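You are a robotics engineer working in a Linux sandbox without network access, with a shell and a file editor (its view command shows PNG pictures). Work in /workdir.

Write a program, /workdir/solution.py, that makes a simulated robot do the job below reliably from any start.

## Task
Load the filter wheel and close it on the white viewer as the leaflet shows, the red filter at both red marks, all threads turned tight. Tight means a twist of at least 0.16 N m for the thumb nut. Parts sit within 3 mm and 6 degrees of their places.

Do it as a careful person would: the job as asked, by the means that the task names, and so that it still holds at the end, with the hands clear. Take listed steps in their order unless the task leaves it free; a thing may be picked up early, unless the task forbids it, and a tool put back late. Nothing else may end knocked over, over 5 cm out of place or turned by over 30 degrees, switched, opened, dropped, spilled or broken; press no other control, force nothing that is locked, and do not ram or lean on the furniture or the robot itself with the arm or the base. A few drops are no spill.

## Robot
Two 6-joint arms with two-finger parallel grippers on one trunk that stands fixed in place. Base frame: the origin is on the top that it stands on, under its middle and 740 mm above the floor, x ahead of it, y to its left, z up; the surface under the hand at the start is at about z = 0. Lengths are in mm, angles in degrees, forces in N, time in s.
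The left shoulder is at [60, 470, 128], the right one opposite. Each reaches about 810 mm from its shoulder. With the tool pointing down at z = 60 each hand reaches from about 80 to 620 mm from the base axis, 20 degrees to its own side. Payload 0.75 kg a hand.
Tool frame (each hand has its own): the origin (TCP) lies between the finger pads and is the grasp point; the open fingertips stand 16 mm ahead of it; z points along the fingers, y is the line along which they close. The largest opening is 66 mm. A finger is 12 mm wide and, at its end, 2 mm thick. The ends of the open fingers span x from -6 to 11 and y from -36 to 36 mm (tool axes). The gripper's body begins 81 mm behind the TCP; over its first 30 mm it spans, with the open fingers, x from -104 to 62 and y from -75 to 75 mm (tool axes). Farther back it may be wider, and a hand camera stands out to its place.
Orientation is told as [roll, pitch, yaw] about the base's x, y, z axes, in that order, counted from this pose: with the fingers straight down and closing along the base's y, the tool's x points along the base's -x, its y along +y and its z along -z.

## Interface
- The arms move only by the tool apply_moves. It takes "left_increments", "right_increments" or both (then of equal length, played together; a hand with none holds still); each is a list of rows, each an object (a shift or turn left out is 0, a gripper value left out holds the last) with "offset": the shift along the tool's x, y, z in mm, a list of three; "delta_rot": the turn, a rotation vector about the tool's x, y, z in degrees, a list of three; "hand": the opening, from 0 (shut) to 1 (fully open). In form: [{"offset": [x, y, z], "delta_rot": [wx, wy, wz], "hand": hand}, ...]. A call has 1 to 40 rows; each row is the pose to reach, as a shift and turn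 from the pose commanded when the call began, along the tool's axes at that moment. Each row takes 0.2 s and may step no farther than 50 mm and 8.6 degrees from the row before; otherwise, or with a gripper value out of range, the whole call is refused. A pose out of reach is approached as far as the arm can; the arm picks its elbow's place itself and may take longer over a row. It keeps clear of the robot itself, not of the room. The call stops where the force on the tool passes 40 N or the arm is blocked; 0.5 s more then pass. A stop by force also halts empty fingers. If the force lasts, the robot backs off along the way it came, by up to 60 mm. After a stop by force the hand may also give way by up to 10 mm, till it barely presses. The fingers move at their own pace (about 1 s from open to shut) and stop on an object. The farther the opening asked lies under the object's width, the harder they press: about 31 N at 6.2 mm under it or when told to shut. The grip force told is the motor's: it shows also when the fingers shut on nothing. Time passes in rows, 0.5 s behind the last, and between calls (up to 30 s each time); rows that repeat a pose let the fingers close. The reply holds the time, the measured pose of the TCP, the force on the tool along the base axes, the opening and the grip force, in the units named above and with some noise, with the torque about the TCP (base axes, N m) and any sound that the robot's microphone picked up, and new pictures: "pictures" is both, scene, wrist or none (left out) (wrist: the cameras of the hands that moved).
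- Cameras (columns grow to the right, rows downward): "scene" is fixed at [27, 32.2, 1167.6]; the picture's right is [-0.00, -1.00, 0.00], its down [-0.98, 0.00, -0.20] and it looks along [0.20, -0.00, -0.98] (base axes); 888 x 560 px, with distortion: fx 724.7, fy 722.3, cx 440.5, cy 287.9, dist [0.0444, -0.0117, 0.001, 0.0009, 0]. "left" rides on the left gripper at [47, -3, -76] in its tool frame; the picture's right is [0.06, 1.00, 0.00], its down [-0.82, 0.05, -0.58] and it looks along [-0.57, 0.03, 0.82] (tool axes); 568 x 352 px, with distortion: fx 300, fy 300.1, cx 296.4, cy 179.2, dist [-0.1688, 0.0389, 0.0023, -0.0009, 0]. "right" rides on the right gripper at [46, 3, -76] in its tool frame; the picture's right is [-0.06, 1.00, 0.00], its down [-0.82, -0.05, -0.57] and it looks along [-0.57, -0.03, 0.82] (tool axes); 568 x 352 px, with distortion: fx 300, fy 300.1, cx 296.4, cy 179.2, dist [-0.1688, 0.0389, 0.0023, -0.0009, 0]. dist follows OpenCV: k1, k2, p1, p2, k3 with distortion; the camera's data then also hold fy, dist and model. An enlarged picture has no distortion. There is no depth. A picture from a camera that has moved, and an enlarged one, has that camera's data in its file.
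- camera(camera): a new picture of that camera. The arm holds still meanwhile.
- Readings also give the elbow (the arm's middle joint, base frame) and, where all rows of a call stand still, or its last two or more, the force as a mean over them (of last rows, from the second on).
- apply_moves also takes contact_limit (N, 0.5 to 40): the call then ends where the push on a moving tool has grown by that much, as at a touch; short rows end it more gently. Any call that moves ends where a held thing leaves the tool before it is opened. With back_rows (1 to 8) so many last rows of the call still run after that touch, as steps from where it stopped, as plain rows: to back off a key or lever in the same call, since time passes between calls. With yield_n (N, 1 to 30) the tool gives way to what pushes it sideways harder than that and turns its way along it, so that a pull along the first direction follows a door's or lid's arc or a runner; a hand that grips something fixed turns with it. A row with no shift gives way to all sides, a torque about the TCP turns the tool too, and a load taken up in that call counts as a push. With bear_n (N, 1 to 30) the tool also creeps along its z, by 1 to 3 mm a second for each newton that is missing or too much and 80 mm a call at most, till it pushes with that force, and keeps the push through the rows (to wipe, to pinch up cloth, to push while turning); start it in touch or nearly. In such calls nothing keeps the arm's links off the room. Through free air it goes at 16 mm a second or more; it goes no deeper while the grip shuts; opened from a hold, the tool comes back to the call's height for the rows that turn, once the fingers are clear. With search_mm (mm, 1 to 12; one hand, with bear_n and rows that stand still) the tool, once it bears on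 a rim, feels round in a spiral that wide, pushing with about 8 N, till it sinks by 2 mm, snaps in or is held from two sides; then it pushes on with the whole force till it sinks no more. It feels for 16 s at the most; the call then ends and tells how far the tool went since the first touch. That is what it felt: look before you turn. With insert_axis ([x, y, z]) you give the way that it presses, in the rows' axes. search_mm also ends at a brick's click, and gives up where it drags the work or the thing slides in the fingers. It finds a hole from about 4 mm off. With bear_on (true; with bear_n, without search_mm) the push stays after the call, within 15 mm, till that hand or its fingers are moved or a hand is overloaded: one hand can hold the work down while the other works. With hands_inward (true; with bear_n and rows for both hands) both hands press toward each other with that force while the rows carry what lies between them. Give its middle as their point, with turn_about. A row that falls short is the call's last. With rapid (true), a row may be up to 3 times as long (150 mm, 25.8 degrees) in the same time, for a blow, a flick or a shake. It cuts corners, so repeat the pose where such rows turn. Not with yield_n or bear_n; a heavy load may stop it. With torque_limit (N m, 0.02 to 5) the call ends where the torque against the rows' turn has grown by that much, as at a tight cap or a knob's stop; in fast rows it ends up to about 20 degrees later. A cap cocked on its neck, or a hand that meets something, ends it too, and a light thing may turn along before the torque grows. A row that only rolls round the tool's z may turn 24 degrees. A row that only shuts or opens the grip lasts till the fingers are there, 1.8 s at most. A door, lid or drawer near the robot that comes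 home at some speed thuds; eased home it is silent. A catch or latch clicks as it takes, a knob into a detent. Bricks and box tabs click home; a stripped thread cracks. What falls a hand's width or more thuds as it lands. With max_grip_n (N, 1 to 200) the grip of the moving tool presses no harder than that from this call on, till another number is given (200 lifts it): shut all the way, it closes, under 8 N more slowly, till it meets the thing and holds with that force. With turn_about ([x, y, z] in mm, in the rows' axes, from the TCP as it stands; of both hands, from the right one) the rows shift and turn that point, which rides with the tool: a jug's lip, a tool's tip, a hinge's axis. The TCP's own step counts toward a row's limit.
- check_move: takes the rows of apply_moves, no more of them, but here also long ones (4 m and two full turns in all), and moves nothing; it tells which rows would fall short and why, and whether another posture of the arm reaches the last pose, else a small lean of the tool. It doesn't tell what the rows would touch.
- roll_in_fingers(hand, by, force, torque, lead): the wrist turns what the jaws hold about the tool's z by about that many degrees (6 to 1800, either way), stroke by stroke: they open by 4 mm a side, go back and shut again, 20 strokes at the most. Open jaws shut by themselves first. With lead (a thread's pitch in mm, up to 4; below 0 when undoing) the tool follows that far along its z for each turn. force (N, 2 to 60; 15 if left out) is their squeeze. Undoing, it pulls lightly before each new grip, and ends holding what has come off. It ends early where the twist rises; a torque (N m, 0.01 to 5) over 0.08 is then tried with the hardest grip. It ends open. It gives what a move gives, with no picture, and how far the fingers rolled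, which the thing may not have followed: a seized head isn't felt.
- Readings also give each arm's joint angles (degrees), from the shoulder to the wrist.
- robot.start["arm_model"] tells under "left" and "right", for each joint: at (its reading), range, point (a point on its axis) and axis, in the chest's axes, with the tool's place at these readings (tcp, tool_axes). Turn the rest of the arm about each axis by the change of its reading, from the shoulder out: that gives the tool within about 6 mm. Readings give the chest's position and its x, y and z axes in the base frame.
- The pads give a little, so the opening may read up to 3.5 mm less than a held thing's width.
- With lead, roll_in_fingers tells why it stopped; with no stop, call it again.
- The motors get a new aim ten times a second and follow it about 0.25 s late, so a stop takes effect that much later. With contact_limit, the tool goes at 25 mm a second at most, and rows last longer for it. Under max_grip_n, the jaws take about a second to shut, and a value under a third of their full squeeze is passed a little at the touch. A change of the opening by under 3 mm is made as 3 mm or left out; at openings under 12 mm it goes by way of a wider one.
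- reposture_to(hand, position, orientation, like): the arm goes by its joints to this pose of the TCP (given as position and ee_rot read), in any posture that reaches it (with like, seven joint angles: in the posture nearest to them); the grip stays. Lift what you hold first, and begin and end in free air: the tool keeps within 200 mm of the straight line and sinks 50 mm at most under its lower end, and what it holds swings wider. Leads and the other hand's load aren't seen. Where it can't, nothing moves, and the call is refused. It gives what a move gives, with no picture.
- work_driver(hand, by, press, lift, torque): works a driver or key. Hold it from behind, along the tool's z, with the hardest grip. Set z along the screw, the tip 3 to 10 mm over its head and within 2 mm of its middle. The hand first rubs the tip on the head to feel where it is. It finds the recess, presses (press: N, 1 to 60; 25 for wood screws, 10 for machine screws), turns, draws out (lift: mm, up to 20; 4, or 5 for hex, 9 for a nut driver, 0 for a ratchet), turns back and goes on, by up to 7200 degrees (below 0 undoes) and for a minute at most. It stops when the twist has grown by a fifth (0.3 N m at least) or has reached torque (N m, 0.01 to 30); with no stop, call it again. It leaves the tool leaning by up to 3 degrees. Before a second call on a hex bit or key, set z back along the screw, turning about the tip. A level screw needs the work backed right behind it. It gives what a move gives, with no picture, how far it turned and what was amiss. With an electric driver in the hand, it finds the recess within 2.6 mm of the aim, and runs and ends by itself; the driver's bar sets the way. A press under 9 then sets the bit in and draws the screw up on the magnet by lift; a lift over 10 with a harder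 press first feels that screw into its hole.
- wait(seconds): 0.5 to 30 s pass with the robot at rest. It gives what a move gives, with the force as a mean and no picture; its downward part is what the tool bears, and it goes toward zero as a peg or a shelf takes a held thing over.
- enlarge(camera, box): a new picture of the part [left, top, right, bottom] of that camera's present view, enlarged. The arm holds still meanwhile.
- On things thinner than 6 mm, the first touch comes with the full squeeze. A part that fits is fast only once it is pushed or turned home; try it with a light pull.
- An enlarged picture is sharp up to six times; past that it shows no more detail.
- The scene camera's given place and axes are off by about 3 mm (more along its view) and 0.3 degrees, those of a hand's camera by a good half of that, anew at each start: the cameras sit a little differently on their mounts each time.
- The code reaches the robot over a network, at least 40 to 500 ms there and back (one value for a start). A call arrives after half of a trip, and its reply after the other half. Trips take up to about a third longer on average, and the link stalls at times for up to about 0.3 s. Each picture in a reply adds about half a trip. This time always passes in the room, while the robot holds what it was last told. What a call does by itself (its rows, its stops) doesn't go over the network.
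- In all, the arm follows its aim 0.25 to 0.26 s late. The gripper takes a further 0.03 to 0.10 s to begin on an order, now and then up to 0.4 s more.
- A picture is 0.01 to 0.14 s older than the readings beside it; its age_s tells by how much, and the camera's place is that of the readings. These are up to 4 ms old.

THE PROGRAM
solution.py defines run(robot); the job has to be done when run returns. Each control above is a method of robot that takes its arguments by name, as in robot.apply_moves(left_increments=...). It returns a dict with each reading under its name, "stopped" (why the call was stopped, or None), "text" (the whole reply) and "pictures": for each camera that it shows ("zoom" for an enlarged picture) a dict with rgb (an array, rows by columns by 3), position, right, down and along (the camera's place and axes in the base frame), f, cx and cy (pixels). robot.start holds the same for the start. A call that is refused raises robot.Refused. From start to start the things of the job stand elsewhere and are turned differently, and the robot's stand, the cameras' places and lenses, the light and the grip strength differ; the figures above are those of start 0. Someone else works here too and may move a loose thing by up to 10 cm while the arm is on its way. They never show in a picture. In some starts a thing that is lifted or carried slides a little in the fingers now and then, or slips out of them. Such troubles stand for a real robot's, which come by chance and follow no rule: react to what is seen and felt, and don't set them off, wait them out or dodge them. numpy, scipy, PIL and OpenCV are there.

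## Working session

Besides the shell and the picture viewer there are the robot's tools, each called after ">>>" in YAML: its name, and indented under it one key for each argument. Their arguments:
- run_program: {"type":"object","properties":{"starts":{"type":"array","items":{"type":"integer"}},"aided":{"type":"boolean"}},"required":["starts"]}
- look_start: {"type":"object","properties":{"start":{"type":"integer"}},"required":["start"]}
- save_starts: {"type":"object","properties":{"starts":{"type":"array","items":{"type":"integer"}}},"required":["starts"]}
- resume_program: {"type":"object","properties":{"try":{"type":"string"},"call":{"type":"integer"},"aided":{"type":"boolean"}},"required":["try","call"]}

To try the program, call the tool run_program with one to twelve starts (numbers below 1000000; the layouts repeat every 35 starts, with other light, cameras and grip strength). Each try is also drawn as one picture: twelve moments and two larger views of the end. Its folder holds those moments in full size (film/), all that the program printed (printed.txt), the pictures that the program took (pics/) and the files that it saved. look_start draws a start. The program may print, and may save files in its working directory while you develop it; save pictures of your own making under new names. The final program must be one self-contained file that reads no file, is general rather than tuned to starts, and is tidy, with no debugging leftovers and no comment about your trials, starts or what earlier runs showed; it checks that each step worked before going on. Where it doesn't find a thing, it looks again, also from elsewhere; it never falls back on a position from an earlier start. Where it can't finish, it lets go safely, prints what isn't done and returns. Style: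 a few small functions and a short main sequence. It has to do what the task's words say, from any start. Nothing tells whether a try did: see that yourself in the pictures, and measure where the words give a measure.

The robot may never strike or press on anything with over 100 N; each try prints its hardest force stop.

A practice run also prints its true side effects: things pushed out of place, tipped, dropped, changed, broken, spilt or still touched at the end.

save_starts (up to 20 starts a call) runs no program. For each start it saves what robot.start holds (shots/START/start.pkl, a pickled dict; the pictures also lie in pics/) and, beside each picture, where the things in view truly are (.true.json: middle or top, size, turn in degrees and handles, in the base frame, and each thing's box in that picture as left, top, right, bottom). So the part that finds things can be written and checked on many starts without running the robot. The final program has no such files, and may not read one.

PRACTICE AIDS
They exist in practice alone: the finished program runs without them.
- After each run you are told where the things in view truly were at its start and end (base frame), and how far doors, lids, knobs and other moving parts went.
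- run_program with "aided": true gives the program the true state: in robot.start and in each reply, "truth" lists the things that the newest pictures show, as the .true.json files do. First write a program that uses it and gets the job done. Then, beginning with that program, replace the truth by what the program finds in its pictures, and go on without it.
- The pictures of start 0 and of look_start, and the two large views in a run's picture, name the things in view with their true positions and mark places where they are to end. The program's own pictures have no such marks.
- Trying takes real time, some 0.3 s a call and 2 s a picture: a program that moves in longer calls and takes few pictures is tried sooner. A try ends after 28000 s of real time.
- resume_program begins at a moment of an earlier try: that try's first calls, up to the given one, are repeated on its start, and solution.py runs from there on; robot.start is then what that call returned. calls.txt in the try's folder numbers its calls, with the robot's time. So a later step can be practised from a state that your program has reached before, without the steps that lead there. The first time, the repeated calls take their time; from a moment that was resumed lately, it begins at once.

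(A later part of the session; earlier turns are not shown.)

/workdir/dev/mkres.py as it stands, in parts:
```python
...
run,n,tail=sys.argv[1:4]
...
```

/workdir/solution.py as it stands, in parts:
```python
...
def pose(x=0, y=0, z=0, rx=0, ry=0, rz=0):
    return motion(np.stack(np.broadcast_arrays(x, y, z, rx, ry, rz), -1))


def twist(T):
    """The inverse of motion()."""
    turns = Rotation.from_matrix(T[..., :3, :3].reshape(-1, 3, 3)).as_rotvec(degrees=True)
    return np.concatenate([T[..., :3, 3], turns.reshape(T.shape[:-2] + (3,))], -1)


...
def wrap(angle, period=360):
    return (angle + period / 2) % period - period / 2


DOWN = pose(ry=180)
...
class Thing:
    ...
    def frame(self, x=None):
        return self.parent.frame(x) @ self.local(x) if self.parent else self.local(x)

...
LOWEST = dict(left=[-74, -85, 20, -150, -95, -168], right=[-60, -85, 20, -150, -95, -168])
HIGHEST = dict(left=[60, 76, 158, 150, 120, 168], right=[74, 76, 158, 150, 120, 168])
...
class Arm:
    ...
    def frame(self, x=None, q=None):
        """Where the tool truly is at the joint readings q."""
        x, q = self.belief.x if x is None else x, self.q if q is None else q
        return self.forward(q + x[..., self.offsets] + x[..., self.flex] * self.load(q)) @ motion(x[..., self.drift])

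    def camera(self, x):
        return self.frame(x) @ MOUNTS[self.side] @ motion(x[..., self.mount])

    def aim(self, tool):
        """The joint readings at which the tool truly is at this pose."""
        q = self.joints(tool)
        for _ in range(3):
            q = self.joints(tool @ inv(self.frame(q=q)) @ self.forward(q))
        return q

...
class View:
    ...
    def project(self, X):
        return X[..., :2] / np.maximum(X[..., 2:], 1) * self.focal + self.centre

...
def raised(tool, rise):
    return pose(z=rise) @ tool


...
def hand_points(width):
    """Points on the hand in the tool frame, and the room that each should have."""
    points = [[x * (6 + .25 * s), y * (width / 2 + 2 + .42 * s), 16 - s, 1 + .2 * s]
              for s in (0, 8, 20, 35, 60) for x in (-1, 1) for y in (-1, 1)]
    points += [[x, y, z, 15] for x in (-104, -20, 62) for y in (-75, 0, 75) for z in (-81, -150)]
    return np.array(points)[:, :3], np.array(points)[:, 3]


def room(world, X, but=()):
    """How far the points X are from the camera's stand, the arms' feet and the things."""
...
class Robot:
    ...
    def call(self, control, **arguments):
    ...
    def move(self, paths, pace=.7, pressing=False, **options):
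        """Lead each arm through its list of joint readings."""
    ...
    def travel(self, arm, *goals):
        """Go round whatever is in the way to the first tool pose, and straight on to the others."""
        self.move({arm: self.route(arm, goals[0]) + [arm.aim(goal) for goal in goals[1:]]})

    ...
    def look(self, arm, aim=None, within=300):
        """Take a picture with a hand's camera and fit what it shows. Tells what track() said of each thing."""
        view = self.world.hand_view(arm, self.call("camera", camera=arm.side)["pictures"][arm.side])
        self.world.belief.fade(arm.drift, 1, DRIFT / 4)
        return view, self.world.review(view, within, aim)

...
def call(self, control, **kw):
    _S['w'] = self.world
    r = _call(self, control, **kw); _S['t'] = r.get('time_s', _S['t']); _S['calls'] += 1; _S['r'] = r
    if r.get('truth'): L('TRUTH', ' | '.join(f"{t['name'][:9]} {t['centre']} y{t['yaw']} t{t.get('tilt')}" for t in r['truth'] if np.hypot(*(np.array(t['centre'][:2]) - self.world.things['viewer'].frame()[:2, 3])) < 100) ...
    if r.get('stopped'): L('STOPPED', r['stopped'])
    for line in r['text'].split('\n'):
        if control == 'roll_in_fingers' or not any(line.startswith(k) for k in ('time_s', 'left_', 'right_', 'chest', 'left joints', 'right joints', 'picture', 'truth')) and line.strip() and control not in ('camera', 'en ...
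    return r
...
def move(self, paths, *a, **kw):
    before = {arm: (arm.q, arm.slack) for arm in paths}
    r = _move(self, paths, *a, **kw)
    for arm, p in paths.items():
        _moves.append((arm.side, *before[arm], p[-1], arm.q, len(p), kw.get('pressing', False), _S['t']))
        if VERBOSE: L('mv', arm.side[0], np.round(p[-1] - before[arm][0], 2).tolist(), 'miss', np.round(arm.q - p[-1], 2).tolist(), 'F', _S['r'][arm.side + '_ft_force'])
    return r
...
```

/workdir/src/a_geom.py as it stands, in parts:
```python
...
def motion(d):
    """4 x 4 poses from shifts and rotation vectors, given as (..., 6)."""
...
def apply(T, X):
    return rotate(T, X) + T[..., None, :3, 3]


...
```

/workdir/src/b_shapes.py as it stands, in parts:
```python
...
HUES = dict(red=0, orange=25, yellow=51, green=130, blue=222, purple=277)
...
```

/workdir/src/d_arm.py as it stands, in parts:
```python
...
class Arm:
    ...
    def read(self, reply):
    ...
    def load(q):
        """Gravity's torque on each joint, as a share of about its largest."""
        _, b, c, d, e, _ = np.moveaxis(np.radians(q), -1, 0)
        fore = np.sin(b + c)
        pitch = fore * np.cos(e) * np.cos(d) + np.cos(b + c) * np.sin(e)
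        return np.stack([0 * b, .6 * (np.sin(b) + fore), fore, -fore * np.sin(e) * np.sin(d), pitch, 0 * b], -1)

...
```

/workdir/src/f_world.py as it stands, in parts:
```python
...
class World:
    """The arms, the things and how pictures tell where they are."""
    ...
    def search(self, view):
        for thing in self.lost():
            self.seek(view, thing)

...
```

```bash
cd /workdir; cat dev/sub.py dev/brief.sh dev/lib.py dev/sv.py dev/mkres.py; ls dev runs | head -120
```

```text
def sub(f,a,b):
    f='/workdir/src/'+f; s=open(f).read(); assert s.count(a)==1,(f,a,s.count(a)); open(f,'w').write(s.replace(a,b))
def between(f,a,b,new):
    f='/workdir/src/'+f; s=open(f).read(); assert s.count(a)==1,(f,a,s.count(a)); i=s.index(a); j=s.index(b,i) if b else len(s); open(f,'w').write(s[:i]+new+s[j:])
#!/bin/bash
# usage: brief.sh runprefix
for d in runs/$1*; do echo "== $d"; awk '/> install/{f=1} f' $d/log.txt | grep -E "found|DOUBT|circle [a-z]+ [234]|TROUBLE|STOPPED.*(force|left the|blocked)|recover|(lower|approach|sight|release|line_up|screw_on) False|out of reach|waystation|Traceback|thud|crack" | sed -E 's/ +/ /g' | cut -c1-${2:-70} | head -${3:-14} | paste -sd'|' ; grep wheelyaw $d/log.txt | awk '{print $4}' | paste -sd' '; done
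import glob,pickle,time,json,sys
exec(''.join(open(f).read() for f in sorted(glob.glob('/workdir/src/[a-y]_*.py'))))
np.set_printoptions(precision=2,suppress=True,linewidth=170)
ST=[0,1,3,4,8,9,10,14,19,21,29,32]
NAMES=dict(leaflet='leaflet',viewer='filter viewer',wheel='filter wheel',cover='wheel cover',nut='thumb nut',**{c:c+' filter' for c in HUES})
def truepose(name,t):
    t=t[NAMES[name]]
    if name=='leaflet': return pose(*t['centre'][:2],rz=t['yaw']+90)@pose(-96.5)
    return pose(*t['centre'][:2],rz=t['yaw']-90)
def tile(ims,n):
    h=max(i.shape[0] for i in ims); w=max(i.shape[1] for i in ims)
    ims=[np.pad(i,((0,h-i.shape[0]),(0,w-i.shape[1]),(0,0))) for i in ims]
    while len(ims)%n: ims.append(ims[0]*0)
    return np.vstack([np.hstack(ims[i:i+n]) for i in range(0,len(ims),n)])
def draw(w,view,z=1,names=None,gain=1):
    im=cv2.resize((255*(view.rgb/255)**(1/gain)).astype(np.uint8),None,fx=z,fy=z,interpolation=cv2.INTER_CUBIC); eye=inv(view.camera(w.belief.x))
    sol=[(eye@t.frame(),t.shape) for t in w.known()]
    cs,_=cv2.findContours(cv2.resize(view.free.astype(np.uint8),None,fx=z,fy=z,interpolation=0),cv2.RETR_LIST,cv2.CHAIN_APPROX_SIMPLE); cv2.drawContours(im,cs,-1,(0,120,255),1)
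    for t in w.known():
        if names and t.name not in names: continue
        T=eye@t.frame(); E=view.visible(T,t.edges,sol)
        if not len(E): continue
        u=view.outline(T,E)[0]; p,n,f=view.trace(t.shape,E,T,1.5); g=f&(abs(((p-u)*n).sum(1))<1)
        for a,b in zip(u,g): cv2.circle(im,tuple((((a+.5)*z-.5)*16).astype(int)),16,(0,255,0) if b else (255,0,255),-1,shift=4)
    return im
def save(name,im): cv2.imwrite('/workdir/tmp/'+name+'.png',im[:,:,::-1])
_START=None
def snap(run,n):
    global _START
    p,side,st=pickle.load(open(f'/workdir/runs/{run}/v{n:03d}.pkl','rb')); p['rgb']=cv2.imdecode(p['rgb'],1)
    if _START is None: _START=pickle.load(open('/workdir/shots/0/start.pkl','rb'))
    w=World(_START); w.belief.x,w.belief.P=st['x'],st['P']; A={a.side:a for a in w.arms}
    for a,(q,wd,sl,op) in zip(w.arms,st['arms']): a.q,a.width,a.slack,a.opening=q,wd,sl,op
    for k,(par,pl,attrs) in st['things'].items(): t=w.things[k]; t.parent=None if par is None else A.get(par) or w.things[par]; t.place=pl; vars(t).update(attrs)
    return w,(w.hand_view(A[side],p) if side else w.scene_view(p))
exec(open('/workdir/dev/lib.py').read())
# usage: sv.py zoom cols run:n[:x0,y0,x1,y1] ...
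z=float(sys.argv[1]); ims=[]
for a in sys.argv[3:]:
    a=a.split(':'); w,v=snap(a[0],int(a[1])); r=w.review(v); im=draw(w,v,z,gain=1.3)
    x0,y0,x1,y1=[int(float(t)*z) for t in (a[2].split(',') if len(a)>2 else (100,30,560,400))]
    ims.append(im[y0:y1,x0:x1])
save('a',tile(ims,int(sys.argv[2])))
# usage: mkres.py run viewno tailfile  -> solution.py that resumes with the belief saved at that view
import sys,pickle,base64,glob,zlib
run,n,tail=sys.argv[1:4]
st=pickle.load(open(f'/workdir/runs/{run}/v{int(n):03d}.pkl','rb'))[2]; start=pickle.load(open(f'/workdir/runs/{run}/end.pkl','rb'))[1]
start={k:v for k,v in start.items() if k!='text'}
blob=base64.b64encode(zlib.compress(pickle.dumps((start,st)))).decode()
src=''.join(open(f).read() for f in sorted(glob.glob('/workdir/src/[a-z]_*.py')))
src+=f'''
import base64,zlib
def resumed(raw):
    start,st=pickle.loads(zlib.decompress(base64.b64decode("{blob}")))
    R=Robot.__new__(Robot); R.robot=raw; R.world=w=World(start); _S['w']=w
    w.belief.x,w.belief.P=st['x'],st['P']; A={{a.side:a for a in w.arms}}
    for a,(q,wd,sl,op) in zip(w.arms,st['arms']): a.q,a.width,a.slack,a.opening=q,wd,sl,op
    for k,(par,pl,attrs) in st['things'].items(): t=w.things[k]; t.parent=None if par is None else A.get(par) or w.things[par]; t.place=pl; vars(t).update(attrs)
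    R.call('wait',seconds=.5)
    return R
'''+open(tail).read()+'''
def _run(raw): probe(resumed(raw))
'''
open('/workdir/solution.py','w').write(src)
dev:
an1.py
an10.py
an11.py
an12.py
an13.py
an14.py
an2.py
an3.py
an4.py
an5.py
an6.py
an7.py
an8.py
an9.py
base.py
brief.sh
common.py
geom.py
geom2.py
k1.py
kin0.py
lib.py
mkres.py
sub.py
sv.py
sv2.py
t1.py
t2.py
t3.py
t4.py
t5.py
t6.py
t7.py
v1.py
v2.py
v3.py
v4.py
vis0.py

runs:
003_start2
004_start2
005_start0
005_start29
005_start4
006_start0
007_start0
008_start1
008_start14
008_start21
008_start5
009_start0
009_start1
009_start10
009_start14
009_start19
009_start21
009_start29
009_start3
009_start32
009_start4
009_start8
009_start9
010_start0
010_start14
010_start3
011_start3
012_start0
013_start0
014_start0
015_start0
015_start14
015_start3
015_start4
016_start0
017_start0
018_start0
019_start0
019_start14
019_start3
019_start4
020_start36
020_start40
020_start41
020_start42
020_start43
020_start44
020_start45
020_start46
021_start46
021_start47
021_start48
021_start50
021_start51
021_start52
021_start53
021_start54
021_start55
021_start56
```

```bash
cd /workdir; dev/brief.sh 021 60 30; awk '/> install red/{f=1} /> install purple/{f=0} f' runs/021_start47/log.txt | grep -vE " mv | settle " | cut -c1-230 | sed -n 14,75p
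```

```text
== runs/021_start46
90 c45 circle wheel 2|93 c47 circle wheel 3|139 c83 circle blue 2|280 c193 circle green 2
0.0 1.6 -3.4 -0.0 2.6 2.9 2.1 -0.1 0.1 0.1
== runs/021_start47
79 c51 circle wheel 2|82 c53 circle wheel 3|151 c114 circle yellow 2|154 c116 circle yellow 3|210 c151 circle red 2|213 c153 circle red 3|216 c155 circle red 4|219 c157 < lower False|234 c174 circle red 2|237 c176 circle red 3|240 c178 circle red 4|243 c180 < lower False|254 c192 circle red 2|257 c194 circle red 3|260 c196 circle red 4|264 c198 < lower False|283 c220 circle red 2|286 c222 circle red 3|289 c224 circle red 4|292 c226 < lower False|303 c238 circle red 2|306 c240 circle red 3|309 c242 circle red 4|312 c244 < lower False|314 c245 > recover red|316 c246 > waystation red|333 c256 DOUBT right|336 c257 < approach False|340 c259 v103 found red [ 200. -138.8 -0. ] -123|372 c285 circle red 2
0.1 -1.8 -4.8 -19.7 -21.3 -17.9 -14.4 -0.4 -0.4 -0.5
== runs/021_start48
233 c181 DOUBT left|241 c188 < approach False|243 c190 DOUBT left|243 c190 < sight False|316 c242 > recover green|383 c294 TROUBLE not found: green
-0.1 4.1 0.8 3.4 2.0
== runs/021_start50
167 c113 circle blue 2|256 c171 TROUBLE not found: yellow
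0.2 0.1
== runs/021_start51
154 c98 circle blue 2|376 c247 circle orange 2|464 c305 circle cover 2
-0.0 -0.6 1.1 3.2 1.5 4.4 6.6 0.1 0.4 0.3
== runs/021_start52
72 c44 circle wheel 2|113 c81 circle blue 2|116 c83 circle blue 3|367 c269 circle cover 2|370 c271 circle cover 3|392 c285 STOPPED stopped in row 2 (left hand): the force on 
0.4 -0.2 -1.4 -10.3 -10.6 -9.2 -9.6 -0.2 0.1 0.1
== runs/021_start53
102 c60 circle wheel 2|124 c73 TEXT left hand out of reach, approached as far as th|125 c75 TEXT left hand out of reach, approached as far as th|126 c76 TEXT left hand out of reach, approached as far as th|127 c77 TEXT left hand out of reach, approached as far as th|128 c78 TEXT left hand out of reach, approached as far as th|129 c79 TEXT left hand out of reach, approached as far as th|130 c80 TEXT left hand out of reach, approached as far as th|132 c81 < approach False|160 c99 circle blue 2|164 c101 circle blue 3|167 c103 circle blue 4|170 c105 < lower False|188 c122 circle blue 2|191 c124 circle blue 3|195 c126 circle blue 4|198 c128 < lower False|211 c140 circle blue 2|214 c142 circle blue 3|218 c144 circle blue 4|221 c146 < lower False|233 c157 circle blue 2|237 c159 circle blue 3|240 c161 circle blue 4|243 c163 < lower False|256 c175 circle blue 2|260 c177 circle blue 3|263 c179 circle blue 4|266 c181 < lower False|269 c182 > recover blue
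0.2 -32.9 -31.6 -31.9 -34.0 -36.6 -36.9 -0.0 -1.1 -1.1
== runs/021_start54
272 c188 DOUBT right|274 c189 < approach False|277 c192 v72 found orange [ 403.1 -395.3 -0. ] -7|374 c259 circle cover 2
-0.0 -2.9 2.2 4.6 6.3 5.9 10.2 0.4 0.6 0.4
== runs/021_start55
206 c128 TEXT right hand out of reach, approached as far as |208 c131 TEXT right hand out of reach, approached as far as |209 c132 TEXT right hand out of reach, approached as far as |210 c133 TEXT right hand out of reach, approached as far as |211 c134 TEXT right hand out of reach, approached as far as |212 c135 TEXT right hand out of reach, approached as far as |214 c136 < approach False|444 c306 circle cover 2|447 c308 circle cover 3|451 c310 circle cover 4|454 c312 < lower False|473 c332 > waystation nut
0.1 1.1 1.2 4.1 3.1 6.5 6.7 -0.2 -0.8 -0.6
== runs/021_start56
83 c54 circle wheel 2|85 c56 circle wheel 3|245 c195 DOUBT right|248 c196 < approach False|255 c198 v73 found green [ 195.1 -116.4 -0. ] 4|358 c290 > waystation nut
-0.5 0.2 -0.1 -0.6 -0.2 -0.8 -1.7 -0.1 0.2 0.3
191 c134    v55 red 0.98/0/w0.84/b5 [ 0.1 -0.8 -0.   0.1  0.3  0. ]
193 c135   > carry red wheel
193 c135    > sight right wheel
199 c137     v56 whe 0.92/1/w0.26/b7 [ 4.  -2.   1.3 -0.1  0.1  0.4] | red 0.91/0/w0.77/b1 [ 0.2  0.  -0.  -0.  -0.1  0. ] | yel 1.00/0/w0.34/b1 | blu 1.00/0/w0.29/b1 | vie 0.76/6/w0.20/b1 [-0.2 -0.6  0.4  0.  -0.1  0.3]
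199 c137    < sight True
201 c138   > line_up red wheel
201 c139    v57 red 0.95/0/w0.79/b1 [ 0.1 -0.1  0.1 -0.2  0.2  0. ] | whe 0.91/0/w0.15/b2 [ 0.2 -0.1 -0.2  0.  -0.  -0.3] | yel 0.95/1/w0.68/b1 | blu 0.97/1/w0.59/b1 | vie 0.98/6/w0.10/b1 [-0.4 -0.1  0.1 -0.1  0.  -0.5]
202 c141    v58 red 0.97/0/w0.81/b1 [-0.  -0.   0.  -0.1  0.   0. ] | whe 0.88/2/w0.15/b1 [ 0.2  0.3 -0.4  0.1 -0.1 -0.2] | yel 0.99/1/w0.70/b1 | blu 0.97/0/w0.59/b1 | vie 0.98/3/w0.10/b1 [-0.3 -0.1  0.1 -0.  -0.  -0.2]
205 c145    v59 red 0.95/0/w0.80/b1 [ 0.  -0.   0.  -0.  -0.1  0. ] | whe 0.89/0/w0.14/b1 [-0.   0.1 -0.2  0.1 -0.   0. ] | yel 0.95/0/w0.67/b1 | blu 0.95/0/w0.50/b1 | vie 0.96/3/w0.09/b1 [-0.3 -0.   0.  -0.1 -0.  -0.2]
208 c147   < [-0.4  0.   5.2  0.3 -0.3  0.4] over 12.1
208 c147   > lower red wheel
208 c149    v60 red 0.88/0/w0.75/b1 [ 0.1  0.   0.   0.  -0.   0. ] | whe 0.85/5/w0.13/b2 [ 0.2  0.7  0.7 -0.2  0.6  0.6] | yel 0.92/18/w0.62/b2 | yel 0.95/1/w0.65/b17 | blu 0.95/1/w0.37/b1 | vie 0.98/2/w0.08/b1 [ 0.2 -0.1  0.2  0
208 c149    misfit red [0.5 5.5] [-0.1  0.4  5.3 -0.2 -0.7  0.9]
208 c149    circle red 0
210 c151    v61 red 0.88/0/w0.75/b1 [ 0. -0.  0. -0. -0.  0.] | whe 0.82/2/w0.13/b2 [-0.2  0.5  0.3 -0.1  0.4  0.7] | yel 0.94/9/w0.63/b2 | blu 0.95/1/w0.35/b1 | vie 0.98/5/w0.09/b1 [ 0.4 -0.1  0.3  0.2 -0.5  0.1]
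210 c151    misfit red [0.4 5.7] [-0.1  0.4  5.4 -0.4 -0.9  1. ]
210 c151    circle red 2
213 c153    v62 red 0.91/0/w0.77/b1 [-0. -0.  0. -0.  0.  0.] | whe 0.79/1/w0.11/b2 [-0.2  0.2  0.2 -0.1  0.2 -0.6] | whe 0.75/0/w0.11/b10 [-0.2  0.4  0.2 -0.2  0.2  0.2] | yel 0.97/0/w0.68/b2 | blu 1.00/0/w0.38/b1 | vie 0.92/5/w0
213 c153    misfit red [2.1 6.1] [-2.   0.5  5.8 -0.5 -0.7  1.6]
213 c153    circle red 3
216 c155    v63 red 0.88/0/w0.75/b1 [ 0.  0.  0. -0.  0.  0.] | whe 0.84/1/w0.12/b2 [ 0.2  0.2 -0.1  0.2  0.1 -0.6] | yel 0.99/0/w0.69/b2 | blu 1.00/0/w0.37/b1 | vie 0.98/1/w0.09/b1 [-0.1 -0.1  0.1 -0.   0.1 -0.3]
216 c155    misfit red [2.  6.3] [-1.8  0.8  5.9 -0.6 -0.9  2.1]
216 c155    circle red 4
219 c157    v64 red 0.88/0/w0.75/b1 [-0.  0. -0. -0.  0.  0.] | whe 0.82/1/w0.12/b2 [-0.  -0.4 -0.3 -0.2 -0.1 -0.1] | yel 0.95/7/w0.68/b2 | blu 0.98/1/w0.37/b1 | vie 0.98/0/w0.09/b1 [ 0. -0.  0. -0.  0. -0.]
219 c157    misfit red [1.9 6.3] [-1.6  0.9  6.  -0.2 -1.   3.8]
219 c157   < lower False
221 c158   > carry red wheel
221 c158    > sight right wheel
222 c160     v65 whe 0.98/5/w0.26/b3 [ 1.  -0.9 -0.4  0.4 -0.5  0. ] | red 0.88/1/w0.75/b1 [ 0.   0.  -0.2  0.1 -0.2 -0. ] | yel 0.93/5/w0.54/b1 | blu 0.98/0/w0.62/b0 | vie 0.88/4/w0.19/b1 [ 0.  -0.3 -0.1  0.  -0.1  0.7]
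222 c160    < sight True
225 c161   > line_up red wheel
225 c162    v66 red 0.95/0/w0.81/b1 [-0.   0.  -0.1  0.1 -0.1 -0. ] | whe 0.88/3/w0.15/b2 [-0.3  0.4 -0.3  0.3 -0.2 -0.6] | yel 0.99/5/w0.66/b1 | blu 0.98/1/w0.45/b1 | vie 1.00/2/w0.11/b1 [ 0.3  0.   0.1 -0.   0.   0.3]
226 c164    v67 red 0.96/0/w0.82/b1 [-0.   0.  -0.   0.1  0.   0. ] | whe 0.78/5/w0.14/b1 [ 0.4  0.3 -0.5  0.3 -0.1 -0.1] | whe 0.81/2/w0.14/b9 [ 0.4  0.8 -0.4  0.2 -0.3  0.1] | yel 1.00/2/w0.60/b1 | blu 1.00/1/w0.42/b1 | vie 1.00
229 c168    v68 red 0.95/0/w0.79/b1 [-0.1 -0.1  0.1 -0.4  0.2  0. ] | whe 0.92/6/w0.16/b1 [-0.7  0.   0.3  0.1  0.  -0.3] | yel 0.96/2/w0.69/b1 | blu 0.96/1/w0.44/b1 | vie 1.00/0/w0.10/b1 [ 0. -0.  0. -0. -0.  0.]
232 c170   < [-0.1 -0.6  5.1 -0.1  0.6  0.1] over 13.0
232 c170   > lower red wheel
233 c172    v69 red 0.93/0/w0.79/b1 [ 0.   0.   0.   0.1  0.  -0. ] | whe 0.82/6/w0.13/b2 [ 0.5  1.2  0.5 -0.1  0.6  0.4] | yel 0.99/10/w0.70/b2 | blu 1.00/2/w0.41/b1 | vie 1.00/1/w0.09/b1 [ 0.2 -0.   0.1  0.  -0.2  0.1]
233 c172    misfit red [1.  5.2] [ 1.  -0.3  5.2 -0.2 -0.   0.7]
233 c172    circle red 0
234 c174    v70 red 0.91/0/w0.77/b1 [ 0.1  0.   0.   0.  -0.   0. ] | whe 0.85/2/w0.14/b2 [-0.2  0.5  0.1 -0.2  0.3  0.5] | yel 0.97/7/w0.69/b2 | blu 0.98/1/w0.40/b1 | vie 0.91/4/w0.08/b1 [ 0.4 -0.1  0.2  0.1 -0.4  0. ]
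234 c174    misfit red [1.  5.4] [ 1.  -0.4  5.3 -0.  -0.2  0.8]
234 c174    circle red 2
237 c176    v71 red 0.89/0/w0.74/b1 [-0.1  0.  -0.  -0.  -0.   0. ] | whe 0.85/2/w0.14/b2 [-0.4  0.3  0.2 -0.   0.3  1.1] | yel 1.00/10/w0.71/b2 | blu 0.98/1/w0.39/b1 | vie 0.96/6/w0.08/b1 [ 0.5 -0.1  0.2  0.1 -0.5  0.1]
237 c176    misfit red [0.5 5.5] [-0.4 -0.3  5.4  0.2 -0.1  1.2]
237 c176    circle red 3
240 c178    v72 red 0.94/0/w0.78/b1 [ 0.  -0.   0.  -0.1 -0.  -0. ] | whe 0.86/1/w0.14/b2 [-0.1  0.4 -0.   0.   0.3  0.8] | yel 0.95/2/w0.67/b2 | blu 1.00/0/w0.39/b1 | vie 0.78/4/w0.07/b1 [ 0.1 -0.1  0.2  0.1 -0.1 -0.5]
240 c178    misfit red [1.8 5.6] [-1.8  0.2  5.4  0.3 -0.4  0.9]
240 c178    circle red 4
243 c180    v73 red 0.91/0/w0.76/b1 [ 0. -0.  0. -0.  0.  0.] | whe 0.91/0/w0.15/b2 [-0.2  0.1  0.   0.   0.   0.7] | yel 0.99/1/w0.70/b2 | blu 1.00/0/w0.40/b1 | vie 0.36/1/w0.04/b1 [ 0.2 -0.1  0.2  0.1 -0.1 -0.2]
243 c180    misfit red [2.2 5.8] [-2.1  0.8  5.5  0.3 -0.8  1.5]
243 c180   < lower False
245 c181   > carry red wheel
245 c181    > sight right wheel
247 c183     v74 whe 0.96/5/w0.25/b2 [ 1.1 -0.8 -0.8  0.2 -0.6  0. ] | red 0.88/1/w0.75/b1 [ 0.   0.1 -0.1  0.1 -0.2 -0. ] | yel 0.98/2/w0.56/b1 | blu 1.00/0/w0.64/b0 | vie 0.95/6/w0.21/b1 [-0.4 -0.7 -0.3 -0.2 -0.2  0.3]
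247 c183    < sight True
249 c184   > line_up red wheel
249 c185    v75 red 0.93/0/w0.78/b1 [-0.   0.  -0.1  0.1 -0.2 -0. ] | whe 0.87/1/w0.15/b2 [ 0.1  0.5  0.2  0.1 -0.1 -0.1] | yel 0.99/5/w0.61/b1 | blu 1.00/2/w0.42/b1 | vie 0.98/0/w0.11/b1 [ 0.  -0.   0.1 -0.   0.  -0.1]
250 c187    v76 red 0.94/0/w0.78/b1 [ 0.  -0.   0.1 -0.   0.2  0. ] | whe 0.86/1/w0.15/b1 [-0.  -0.1 -0.1  0.1 -0.2 -0.3] | yel 0.97/2/w0.64/b1 | blu 1.00/0/w0.44/b1 | vie 1.00/0/w0.11/b1 [ 0.  0.  0. -0. -0.  0.]
252 c188   < [-0.3  0.   5.2 -0.3 -0.  -0.3] over 13.6
252 c188   > lower red wheel
253 c190    v77 red 0.90/0/w0.75/b1 [ 0.  -0.   0.1 -0.1  0.1 -0. ] | whe 0.88/5/w0.14/b2 [ 0.1  1.1  0.3 -0.2  0.6  0.7] | yel 0.99/18/w0.70/b2 | yel 1.00/1/w0.71/b19 | blu 0.98/1/w0.38/b1
253 c190    misfit red [0.4 5.8] [-0.4 -0.2  5.5 -0.6 -0.2  0.9]
```

```bash
cd /workdir; awk '/> install red/{f=1} /> install purple/{f=0} f' runs/021_start47/log.txt | cut -c1-170 | grep -E "^2(0[0-9]|1[0-9]) " | grep -v " v[0-9]"; python3 dev/sv.py 2.2 2 021_start47:59:150,120,480,380 021_start47:60:150,120,480,380
```

```text
201 c138    mv r [0.04, 14.49, -13.65, 0.62, -1.82, -1.41] miss [-0.14, -0.2, 0.04, 0.79, 0.18, -0.78] F [-0.2, 0.6, 1.8]
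201 c138   > line_up red wheel
202 c140    mv r [0.29, 0.0, 0.0, -1.44, -0.67, 1.39] miss [-0.1, 0.12, 0.04, -0.23, 0.31, 0.32] F [-0.5, -1.6, 1.7]
204 c142    mv r [0.13, 0.0, 0.0, 0.04, -0.34, -0.11] miss [-0.01, 0.23, 0.02, -0.1, 0.31, -0.07] F [-3.0, -6.0, 0.4]
205 c143    mv r [0.01, 0.0, 0.0, 0.1, -0.34, 0.07] miss [0.08, 0.06, -0.06, -0.04, -0.16, -0.06] F [-1.5, -1.7, 0.9]
205 c144    mv r [-0.08, 0.0, 0.0, 0.04, 0.26, 0.06] miss [0.03, -0.06, 0.14, 0.0, -0.05, 0.21] F [-1.7, -4.0, 0.5]
207 c146    mv r [-0.05, 0.0, 0.0, -0.02, -0.17, -0.26] miss [0.09, 0.05, -0.13, -0.04, 0.05, 0.34] F [-0.5, -0.6, 0.8]
208 c147    mv r [-0.09, 0.0, 0.0, 0.04, 0.15, -0.34] miss [0.02, 0.02, 0.05, -0.09, -0.19, -0.35] F [-0.4, -0.7, -0.2]
208 c147   < [-0.4  0.   5.2  0.3 -0.3  0.4] over 12.1
208 c147   > lower red wheel
208 c148    mv r [0.0, 1.61, 0.0, 0.0, 0.0, 0.0] miss [-0.11, -0.96, 0.15, 0.47, -0.19, -0.73] F [-1.6, -2.4, 7.7]
208 c149    misfit red [0.5 5.5] [-0.1  0.4  5.3 -0.2 -0.7  0.9]
208 c149    circle red 0
210 c150    mv r [0.06, 0.71, 0.0, -0.05, 0.03, 0.09] miss [-0.08, -0.71, -0.0, 0.18, -0.02, -0.3] F [-2.0, -5.1, 5.8]
210 c151    misfit red [0.4 5.7] [-0.1  0.4  5.4 -0.4 -0.9  1. ]
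210 c151    circle red 2
213 c152    mv r [0.05, 0.71, 0.0, -0.05, 0.03, 0.09] miss [-0.11, -0.5, -0.28, 0.2, -0.35, -0.36] F [-1.0, -1.6, 3.9]
213 c153    misfit red [2.1 6.1] [-2.   0.5  5.8 -0.5 -0.7  1.6]
213 c153    circle red 3
216 c154    mv r [0.07, 0.71, 0.0, -0.05, 0.56, 0.1] miss [-0.07, -0.61, -0.23, 0.06, -0.22, -0.26] F [-1.4, -1.0, 6.8]
216 c155    misfit red [2.  6.3] [-1.8  0.8  5.9 -0.6 -0.9  2.1]
216 c155    circle red 4
219 c156    mv r [0.11, 0.71, 0.0, -0.1, 0.49, 0.17] miss [-0.08, -0.51, -0.23, 0.24, -0.54, -1.03] F [-0.4, -1.8, 3.9]
219 c157    misfit red [1.9 6.3] [-1.6  0.9  6.  -0.2 -1.   3.8]
219 c157   < lower False
```

View /workdir/tmp/a.png

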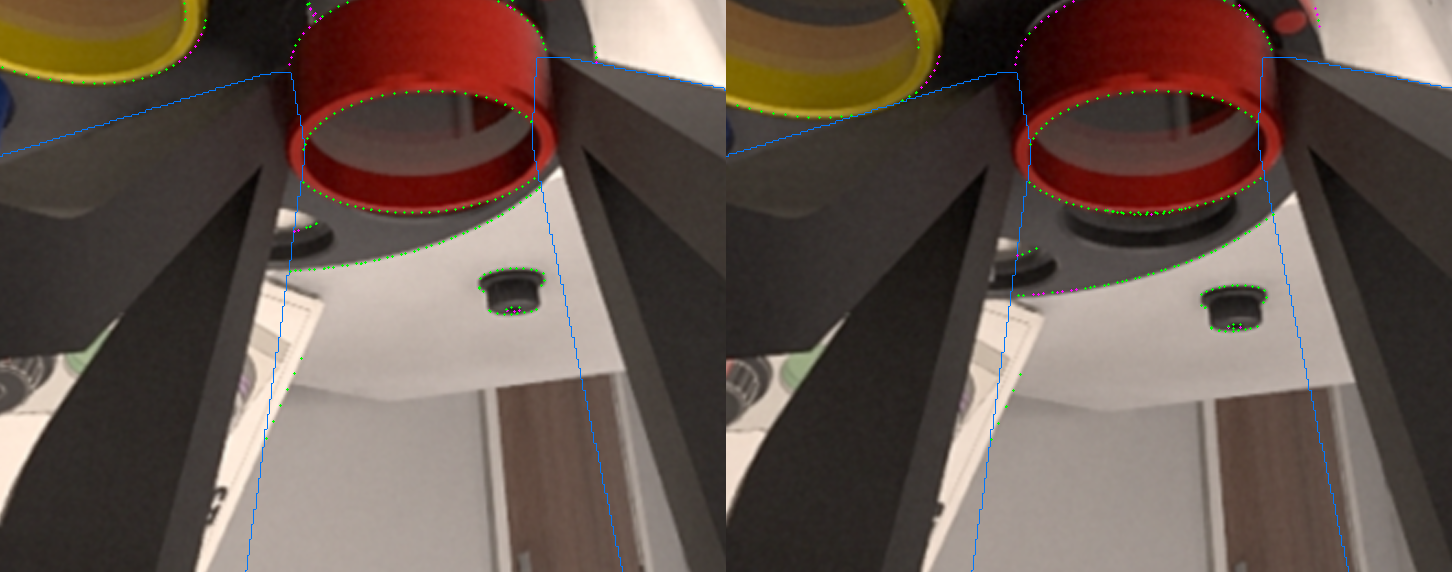

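```bash
cd /workdir; cat > dev/an15.py <<'E'
exec(open('/workdir/dev/lib.py').read())
import re
# for every first misfit after "> lower" of filters: tilt, fingertip height over the filter's bottom, outcome
for run in sorted(glob.glob('/workdir/runs/02[01]_*')):
    L=open(run+'/log.txt').read().split('\n'); name=run.split('/')[-1]
    for i,l in enumerate(L):
        m=re.search(r'> lower (\w+) ',l)
        if not m or m[1] not in list(HUES)+['cover']: continue
        j=i; vs=[]; mis=[]
        while '< lower' not in L[j] and 'TROUBLE' not in L[j]:
            k=re.search(r' v(\d+) ',L[j]); 
            if k: vs.append(int(k[1]))
            k=re.search(r'misfit \w+ \[ *([\d.]+) +(-?[\d.]+)',L[j])
            if k: mis.append(float(k[2]))
            j+=1
        if not vs: continue
        p,side,st=pickle.load(open(f'{run}/v{vs[0]:03d}.pkl','rb'))
        w=World(pickle.load(open('/workdir/shots/0/start.pkl','rb'))) if 'w' not in globals() else w
        t=w.things[m[1]]; par,pl,_=st['things'][m[1]]
        G=inv(pl@motion(st['x'][t.errors]))
        tips=apply(G,np.array([[-6,0,16],[0,0,16],[6,0,16],[11,0,16]]))[:,2]
        tilt=np.degrees(np.arcsin(G[2,0]))
        print(name[4:],m[1][:3],f'tilt {tilt:.0f}',tips.round(1),mis)
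E
python3 dev/an15.py | sort -k4 -n | awk '{print}' | cut -c1-110 | grep -v " cov " | awk 'NR%1==0' | head -120
```

```text
start47 red tilt -31 [10.   6.9  3.8  1.3] [5.5, 5.7, 6.1, 6.3, 6.3]
start47 red tilt -31 [10.1  7.   3.9  1.3] [5.2, 5.4, 5.5, 5.6, 5.8]
start47 red tilt -31 [10.1  7.   3.9  1.3] [5.8, 6.1, 6.2, 6.0, 6.1]
start47 red tilt -31 [10.2  7.1  4.   1.4] [5.8, 6.1, 6.4, 6.6, 7.3]
start47 red tilt -31 [10.3  7.2  4.1  1.5] [5.8, 6.2, 5.9, 5.8, 5.6]
start55 ora tilt -27 [11.2  8.5  5.8  3.6] [2.0]
start55 gre tilt -26 [10.7  8.1  5.5  3.4] [1.0]
start46 pur tilt -25 [12.6 10.   7.4  5.3] [0.9]
start51 pur tilt -25 [11.1  8.6  6.   3.9] [0.3]
start55 pur tilt -25 [11.4  8.8  6.3  4.1] [2.3]
start51 ora tilt -24 [9.3 6.9 4.4 2.4] [4.9, 3.7, 1.5]
start46 blu tilt -20 [9.4 7.3 5.2 3.5] [4.0, 3.7, 2.1]
start47 ora tilt -20 [9.1 7.  4.9 3.2] [4.7, 4.9, 5.2, 5.7, 5.6]
start47 ora tilt -20 [9.1 7.  5.  3.2] [4.3, 4.2, 4.3, 4.5, 4.6]
start47 ora tilt -20 [9.1 7.  5.  3.2] [4.4, 4.5, 5.0, 5.9, 6.8]
start47 ora tilt -20 [9.1 7.1 5.  3.2] [4.6, 4.7, 4.6, 4.8, 5.0]
start47 ora tilt -20 [9.2 7.1 5.  3.3] [4.7, 4.9, 4.3, 5.6, 5.4]
start52 gre tilt -20 [7.6 5.6 3.5 1.8] [3.5]
start52 pur tilt -20 [12.1 10.   7.9  6.2] [4.5, 2.7]
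start53 blu tilt -20 [8.2 6.1 4.  2.3] [5.3, 5.8, 6.1, 6.2, 7.1]
start53 blu tilt -20 [8.2 6.1 4.  2.3] [5.4, 5.4, 5.7, 6.2, 5.9]
start53 blu tilt -20 [8.2 6.1 4.  2.3] [5.4, 5.5, 5.7, 5.6, 5.0]
start53 blu tilt -20 [8.2 6.1 4.1 2.4] [5.4, 5.7, 5.9, 5.9, 6.3]
start53 blu tilt -20 [8.3 6.2 4.1 2.4] [4.7, 5.5, 6.1, 5.7, 5.9]
start54 gre tilt -20 [8.4 6.4 4.4 2.7] [2.5]
start55 red tilt -20 [10.7  8.7  6.7  5. ] [0.3]
start53 gre tilt -17 [10.1  8.3  6.6  5.1] [0.9]
start54 pur tilt -16 [11.6 10.   8.4  7. ] [-0.2]
start47 gre tilt -15 [7.3 5.7 4.1 2.8] [1.9]
start50 blu tilt -15 [8.5 7.  5.4 4.1] [4.1, 3.9, 1.2]
start51 gre tilt -15 [6.8 5.2 3.7 2.4] [2.9]
start53 ora tilt -15 [8.9 7.3 5.7 4.4] [4.4, 4.2, 2.2]
start54 ora tilt -15 [8.9 7.3 5.7 4.4] [3.8, 1.5]
start46 yel tilt -12 [9.5 8.2 6.9 5.8] [3.4]
start47 ora tilt -12 [14.4 13.2 11.9 10.9] [4.3, 3.9, 0.4]
start47 red tilt -11 [7.2 6.1 4.9 4. ] [3.8, 3.9, 3.9, 4.2, 4.5]
start47 red tilt -11 [7.2 6.1 4.9 4. ] [4.3, 4.3, 4.2, 4.5, 4.4]
start47 red tilt -11 [7.2 6.1 5.  4. ] [4.3, 4.3, 4.4, 4.3, 4.4]
start47 red tilt -11 [7.2 6.1 5.  4. ] [5.2, 4.2, 4.3, 4.3, 4.2]
start47 red tilt -11 [7.3 6.1 5.  4.1] [4.2, 4.5, 4.4, 4.4, 4.4]
start53 yel tilt -11 [7.1 6.  4.9 3.9] [3.8, 3.5, 3.3]
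start47 blu tilt -10 [7.3 6.3 5.3 4.5] [0.9]
start47 pur tilt -10 [8.2 7.2 6.2 5.3] [0.0]
start47 red tilt -10 [8.2 7.2 6.2 5.3] [2.3]
start48 pur tilt -10 [8.  6.9 5.9 5. ] [1.1]
start52 ora tilt -10 [7.8 6.8 5.8 4.9] [1.0]
start52 red tilt -10 [8.2 7.1 6.1 5.2] [-0.1]
start55 blu tilt -10 [6.2 5.2 4.1 3.3] [3.5, 1.9]
start51 red tilt -9 [9.  8.  7.1 6.2] [0.3]
start56 red tilt -7 [10.1  9.4  8.7  8.1] [-0.9]
start47 yel tilt -6 [11.2 10.6 10.   9.5] [4.1, 4.4, 3.9, 2.6]
start46 gre tilt -5 [7.3 6.7 6.2 5.8] [4.4, 4.1, 1.7]
start48 yel tilt -5 [6.7 6.2 5.7 5.3] [1.9]
start56 blu tilt -5 [9.1 8.5 8.  7.5] [1.5]
start56 pur tilt -5 [8.8 8.2 7.7 7.2] [3.6, 1.8]
start56 yel tilt -5 [6.2 5.7 5.1 4.7] [3.1]
start54 red tilt -4 [6.8 6.3 5.9 5.5] [0.7]
start56 ora tilt -4 [8.8 8.3 7.9 7.5] [-1.2]
start51 yel tilt -1 [7.4 7.3 7.2 7.1] [-0.3]
start52 yel tilt -1 [9.7 9.6 9.6 9.5] [0.7]
start46 ora tilt 0 [6. 6. 6. 6.] [1.1]
start48 blu tilt -0 [7.2 7.2 7.1 7.1] [-0.5]
start48 red tilt -0 [6.3 6.3 6.2 6.2] [0.6]
start51 blu tilt -0 [7.3 7.3 7.2 7.2] [5.2, 3.9, 0.7]
start52 blu tilt 0 [7.4 7.4 7.4 7.4] [4.4, 4.8, 5.0, 1.4]
start53 blu tilt -0 [6.2 6.2 6.1 6.1] [1.8]
start53 pur tilt 0 [7.3 7.4 7.4 7.5] [4.8, 4.7, 3.2]
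start53 red tilt -0 [7.  6.9 6.9 6.9] [3.0]
start54 blu tilt -0 [5.4 5.4 5.4 5.3] [1.8]
start54 yel tilt 0 [6.1 6.1 6.1 6.1] [1.0]
start55 yel tilt -0 [7.2 7.1 7.1 7. ] [0.2]
start46 red tilt 1 [7.2 7.3 7.4 7.4] [0.2]
start56 gre tilt 1 [6.4 6.5 6.6 6.6] [-0.2]
```

```bash
cd /workdir; grep -E "^1(5[0-9]|6[0-4]) " runs/021_start53/log.txt | cut -c1-250 | tail -14; sed -n 95,102p runs/021_start53/calls.txt | cut -c1-150; python3 dev/sv.py 2.5 2 021_start53:40:190,40,480,260 021_start53:41:190,40,480,260
```

```text
157 c95   < [ 0.2 -0.   4.8  0.1 -0.8 -0.1] over 14.3
157 c95   > lower blue wheel
159 c96    mv l [0.0, 2.03, 0.0, 0.0, 0.0, 0.0] miss [0.04, -0.83, -0.04, -0.15, -0.04, -0.11] F [-5.4, 7.6, 11.8]
159 c97    v45 blu 0.94/0/w0.54/b1 [ 0.  -0.  -0.1 -0.1 -0.3  0. ] | whe 0.63/5/w0.17/b3 [ 0.5  0.1 -1.7  0.4 -0.3 -0.3] | whe 0.77/0/w0.20/b13 [-0.5 -0.7  0.2  0.  -0.1 -1.4] | vie 0.84/0/w0.08/b1 [-0.  -0.  -0.  -0.   0.1 -0.2]
159 c97    misfit blue [0.8 5.4] [ 0.8  0.   5.   0.5 -1.1  0.5]
159 c97    circle blue 0
160 c98    mv l [-0.11, 0.78, 0.0, 0.18, -0.21, -0.22] miss [0.12, -0.73, -0.08, -0.17, 0.25, 0.21] F [-4.9, 7.0, 12.4]
160 c99    v46 blu 0.99/0/w0.81/b1 [-0.  -0.  -0.1 -0.1 -0.1 -0. ] | whe 0.64/1/w0.18/b3 [ 0.2  0.  -0.4  0.2 -0.3 -0.3] | whe 0.66/4/w0.18/b13 [ 1.2 -0.8 -0.4  0.5 -0.5 -1.1] | vie 0.83/0/w0.08/b1 [-0.1  0.1 -0.   0.1  0.1 -0.1]
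160 c99    misfit blue [0.9 5.7] [ 0.9 -0.   5.3  0.6 -1.3  0.7]
160 c99    circle blue 2
164 c100    mv l [-0.13, 0.78, 0.0, 0.19, -0.23, -0.24] miss [0.27, -0.66, -0.12, -0.44, -0.02, -0.02] F [0.9, 1.2, 13.2]
164 c101    v47 blu 0.97/0/w0.79/b1 [ 0.  -0.1 -0.  -0.1 -0.1  0. ] | whe 0.61/4/w0.16/b3 [ 0.5 -0.  -0.3  0.1 -0.4 -1.8] | whe 0.65/0/w0.17/b13 [-0.   0.2 -0.1 -0.  -0.2 -1.6] | vie 0.85/1/w0.08/b1 [-0.1  0.2  0.1  0.1  0.1 -0.1]
164 c101    misfit blue [1.9 5.9] [ 1.8 -0.6  5.5  0.7 -1.2  3. ]
164 c101    circle blue 3
95 157.2 s camera
96 158.8 s apply_moves
97 159.1 s camera
98 160.5 s apply_moves
99 160.8 s camera
100 163.8 s apply_moves
101 164.1 s camera
102 167.2 s apply_moves
```

```bash
cd /workdir; cat > tmp/tail.py <<'E'
def probe(R):
    w=R.world; l,r=w.arms; T=w.things
    R.look(l)
    seat=T['wheel'].frame()@pose(z=3,rz=120)@pose(52)
    L('seat',seat[:3,3],'blue',T['blue'].frame()[:3,3],'viewer',T['viewer'].frame()[:3,3],'tool',twist(l.frame()), l.frame()[:3,:3].round(2).tolist())
    tgt=seat[:3,3]+[0,0,10]
    n=0
    best=[]
    for az in range(0,360,15):
      for tilt in (0,10,20,30):
        for d in (110,140):
            tool=pose(*tgt,rz=az)@pose(-d,0,45)@pose(ry=-tilt)@DOWN
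            q=r.aim(tool)
            if (q>LOWEST['right']).all() and (q<HIGHEST['right']).all() and norm(twist(inv(tool)@r.frame(q=q)))<1:
                pts=apply(tool,hand_points(66)[0]); lp=apply(l.frame(),hand_points(40)[0])
                gap=norm(pts[:,None]-lp,axis=-1).min()
                if gap>60 and room(w,pts).min()>20: best.append((az,tilt,d,tool))
    L([b[:3] for b in best])
    done=[]
    for az,tilt,d,tool in best:
        if tilt==20 and all(abs(wrap(az-a))>40 for a in done):
            done.append(az)
            R.travel(r,raised(tool,80),tool)
            v=R.look(r)[0]
            u=v.project(apply(inv(v.camera(w.belief.x)),tgt[None]))[0]-40
            p=R.call('enlarge',camera='right',box=[int(u[0]-70),int(u[1]-45),int(u[0]+70),int(u[1]+45)])['pictures']['zoom']
            cv2.imwrite(f'side{az}.png',(255*(p['rgb'][:,:,::-1]/255)**.6).astype(np.uint8))
            R.move({r:[r.aim(raised(tool,80))]})
E
python3 dev/mkres.py 021_start53 46 tmp/tail.py; python3 -m py_compile solution.py
```

```text
(no output)
```

>>> resume_program:
  try: "021_start53"
  call: 99
  aided: true

```text
start 53: the program ran to its end; ended at 163 s after 2 calls; force stops 0; side effects: fw wheel is still touched; fw blue is still touched; picture: runs/022_start53/film.png
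truly, at the start (base frame, mm): filter viewer middle [321.0, 19.0, 44.0], turned 6.0 degrees; filter wheel middle [353.0, 293.0, 15.0], turned -67.0 degrees; red filter middle [222.0, -427.0, 8.0], turned 128.0 degrees; yellow filter middle [200.0, 349.0, 8.0], turned 156.0 degrees; blue filter middle [197.0, 434.0, 8.0], turned -13.0 degrees; green filter middle [155.0, -35.0, 8.0], turned -42.0 degrees; purple filter middle [209.0, -157.0, 8.0], turned 15.0 degrees; wheel cover middle [358.0, -206.0, 8.0], turned 122.0 degrees; thumb nut middle [520.0, 348.0, 9.0], turned 142.0 degrees; leaflet middle [585.0, 11.0, 133.0], turned -92.0 degrees
truly, at the end (base frame, mm): filter viewer middle [321.0, 19.0, 44.0], turned 6.0 degrees; filter wheel middle [321.0, 19.0, 57.0], turned 5.0 degrees; red filter middle [222.0, -427.0, 8.0], turned 128.0 degrees; yellow filter middle [200.0, 349.0, 8.0], turned 156.0 degrees; blue filter middle [364.0, 49.0, 56.0], turned 82.0 degrees; orange filter middle [452.0, -395.0, 8.0], turned 155.0 degrees; green filter middle [155.0, -35.0, 8.0], turned -42.0 degrees; purple filter middle [209.0, -157.0, 8.0], turned 15.0 degrees; wheel cover middle [358.0, -206.0, 8.0], turned 122.0 degrees; thumb nut middle [520.0, 348.0, 9.0], turned 142.0 degrees; leaflet middle [585.0, 11.0, 133.0], turned -92.0 degrees; large lens cell middle [390.0, -860.0, 10.0], turned -90.0 degrees
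```

```bash
cd /workdir; cut -c1-330 runs/022_start53/log.txt; ls runs/022_start53
```

```text
162 c1  TRUTH filter vi [321.0, 19.0, 44.0] y6.0 t0 | filter wh [321.0, 19.0, 57.0] y5.0 t1 | blue filt [364.0, 49.0, 56.0] y82.0 t1
162 c2  TRUTH filter vi [321.0, 19.0, 44.0] y6.0 t0 | filter wh [321.0, 19.0, 57.0] y5.0 t1 | blue filt [364.0, 49.0, 56.0] y82.0 t1
162 c2  v1 whe 0.67/1/w0.18/b3 [ 0.2 -0.1 -0.3  0.2 -0.3 -0.5] | whe 0.60/2/w0.17/b13 [ 0.7 -0.4 -0.4  0.2 -0.5 -0.7] | blu 0.99/0/w0.81/b1 [-0.  -0.  -0.1 -0.1 -0.  -0. ] | vie 0.87/0/w0.08/b1 [-0.   0.1  0.1  0.   0.1 -0.1]
162 c2  seat [367.4  46.7  45. ] blue [367.4  47.6  50.3] viewer [324.7  16.7  -0.2] tool [366.4  52.7  71.6  98.2 132.  -17.3] [[-0.27, 0.96, 0.08], [0.91, 0.28, -0.31], [-0.32, -0.01, -0.95]]
162 c2  []
calls.txt
end.pkl
film
film.png
log.txt
pics
printed.txt
solution.py
v001.pkl
```

```bash
cd /workdir; python3 dev/sv.py 1.6 2 021_start53:44:100,30,560,330 021_start53:46:100,30,560,330
```

```text
(no output)
```

View /workdir/tmp/a.png

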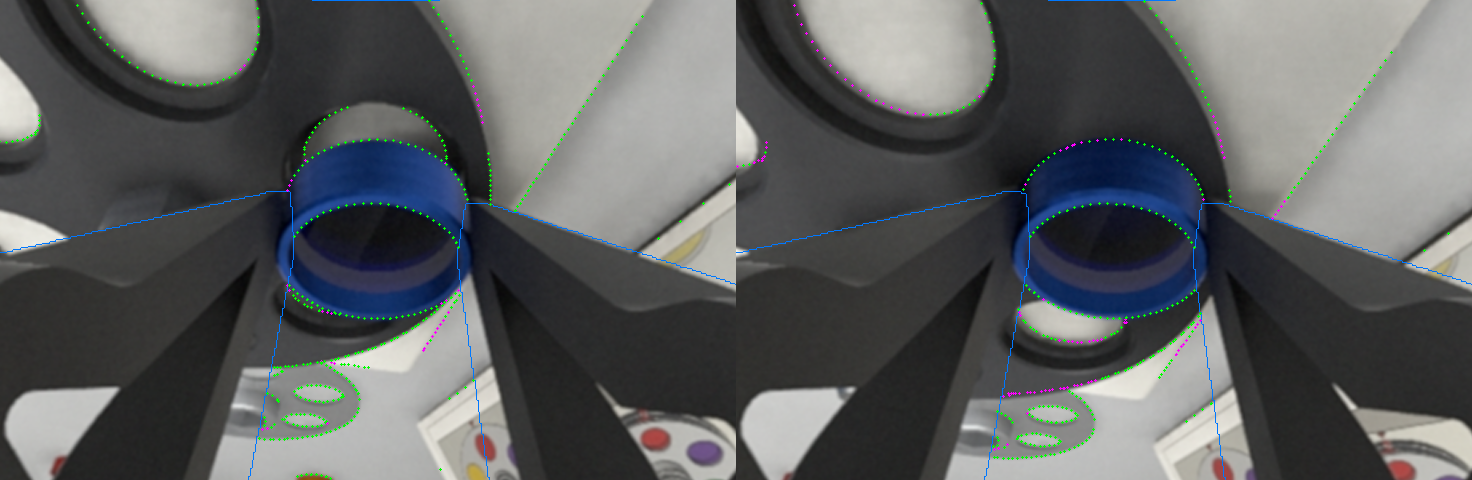

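```bash
cd /workdir; python3 - <<'E'
s=open('tmp/tail.py').read()
s=s.replace("for tilt in (0,10,20,30):","for tilt in (30,45):").replace("for d in (110,140):","for d in (150,190):").replace("pose(-d,0,45)","pose(-d,0,15)").replace("gap>60 and room(w,pts).min()>20","gap>50 and room(w,pts).min()>15").replace("if tilt==20 and all(abs(wrap(az-a))>40","if all(abs(wrap(az-a))>25")
s=s.replace("u[0]-70","u[0]-55").replace("u[0]+70","u[0]+55").replace("u[1]-45","u[1]-35").replace("u[1]+45","u[1]+35")
open('tmp/tail.py','w').write(s)
E
python3 dev/mkres.py 021_start53 46 tmp/tail.py; python3 -m py_compile solution.py
```

```text
(no output)
```

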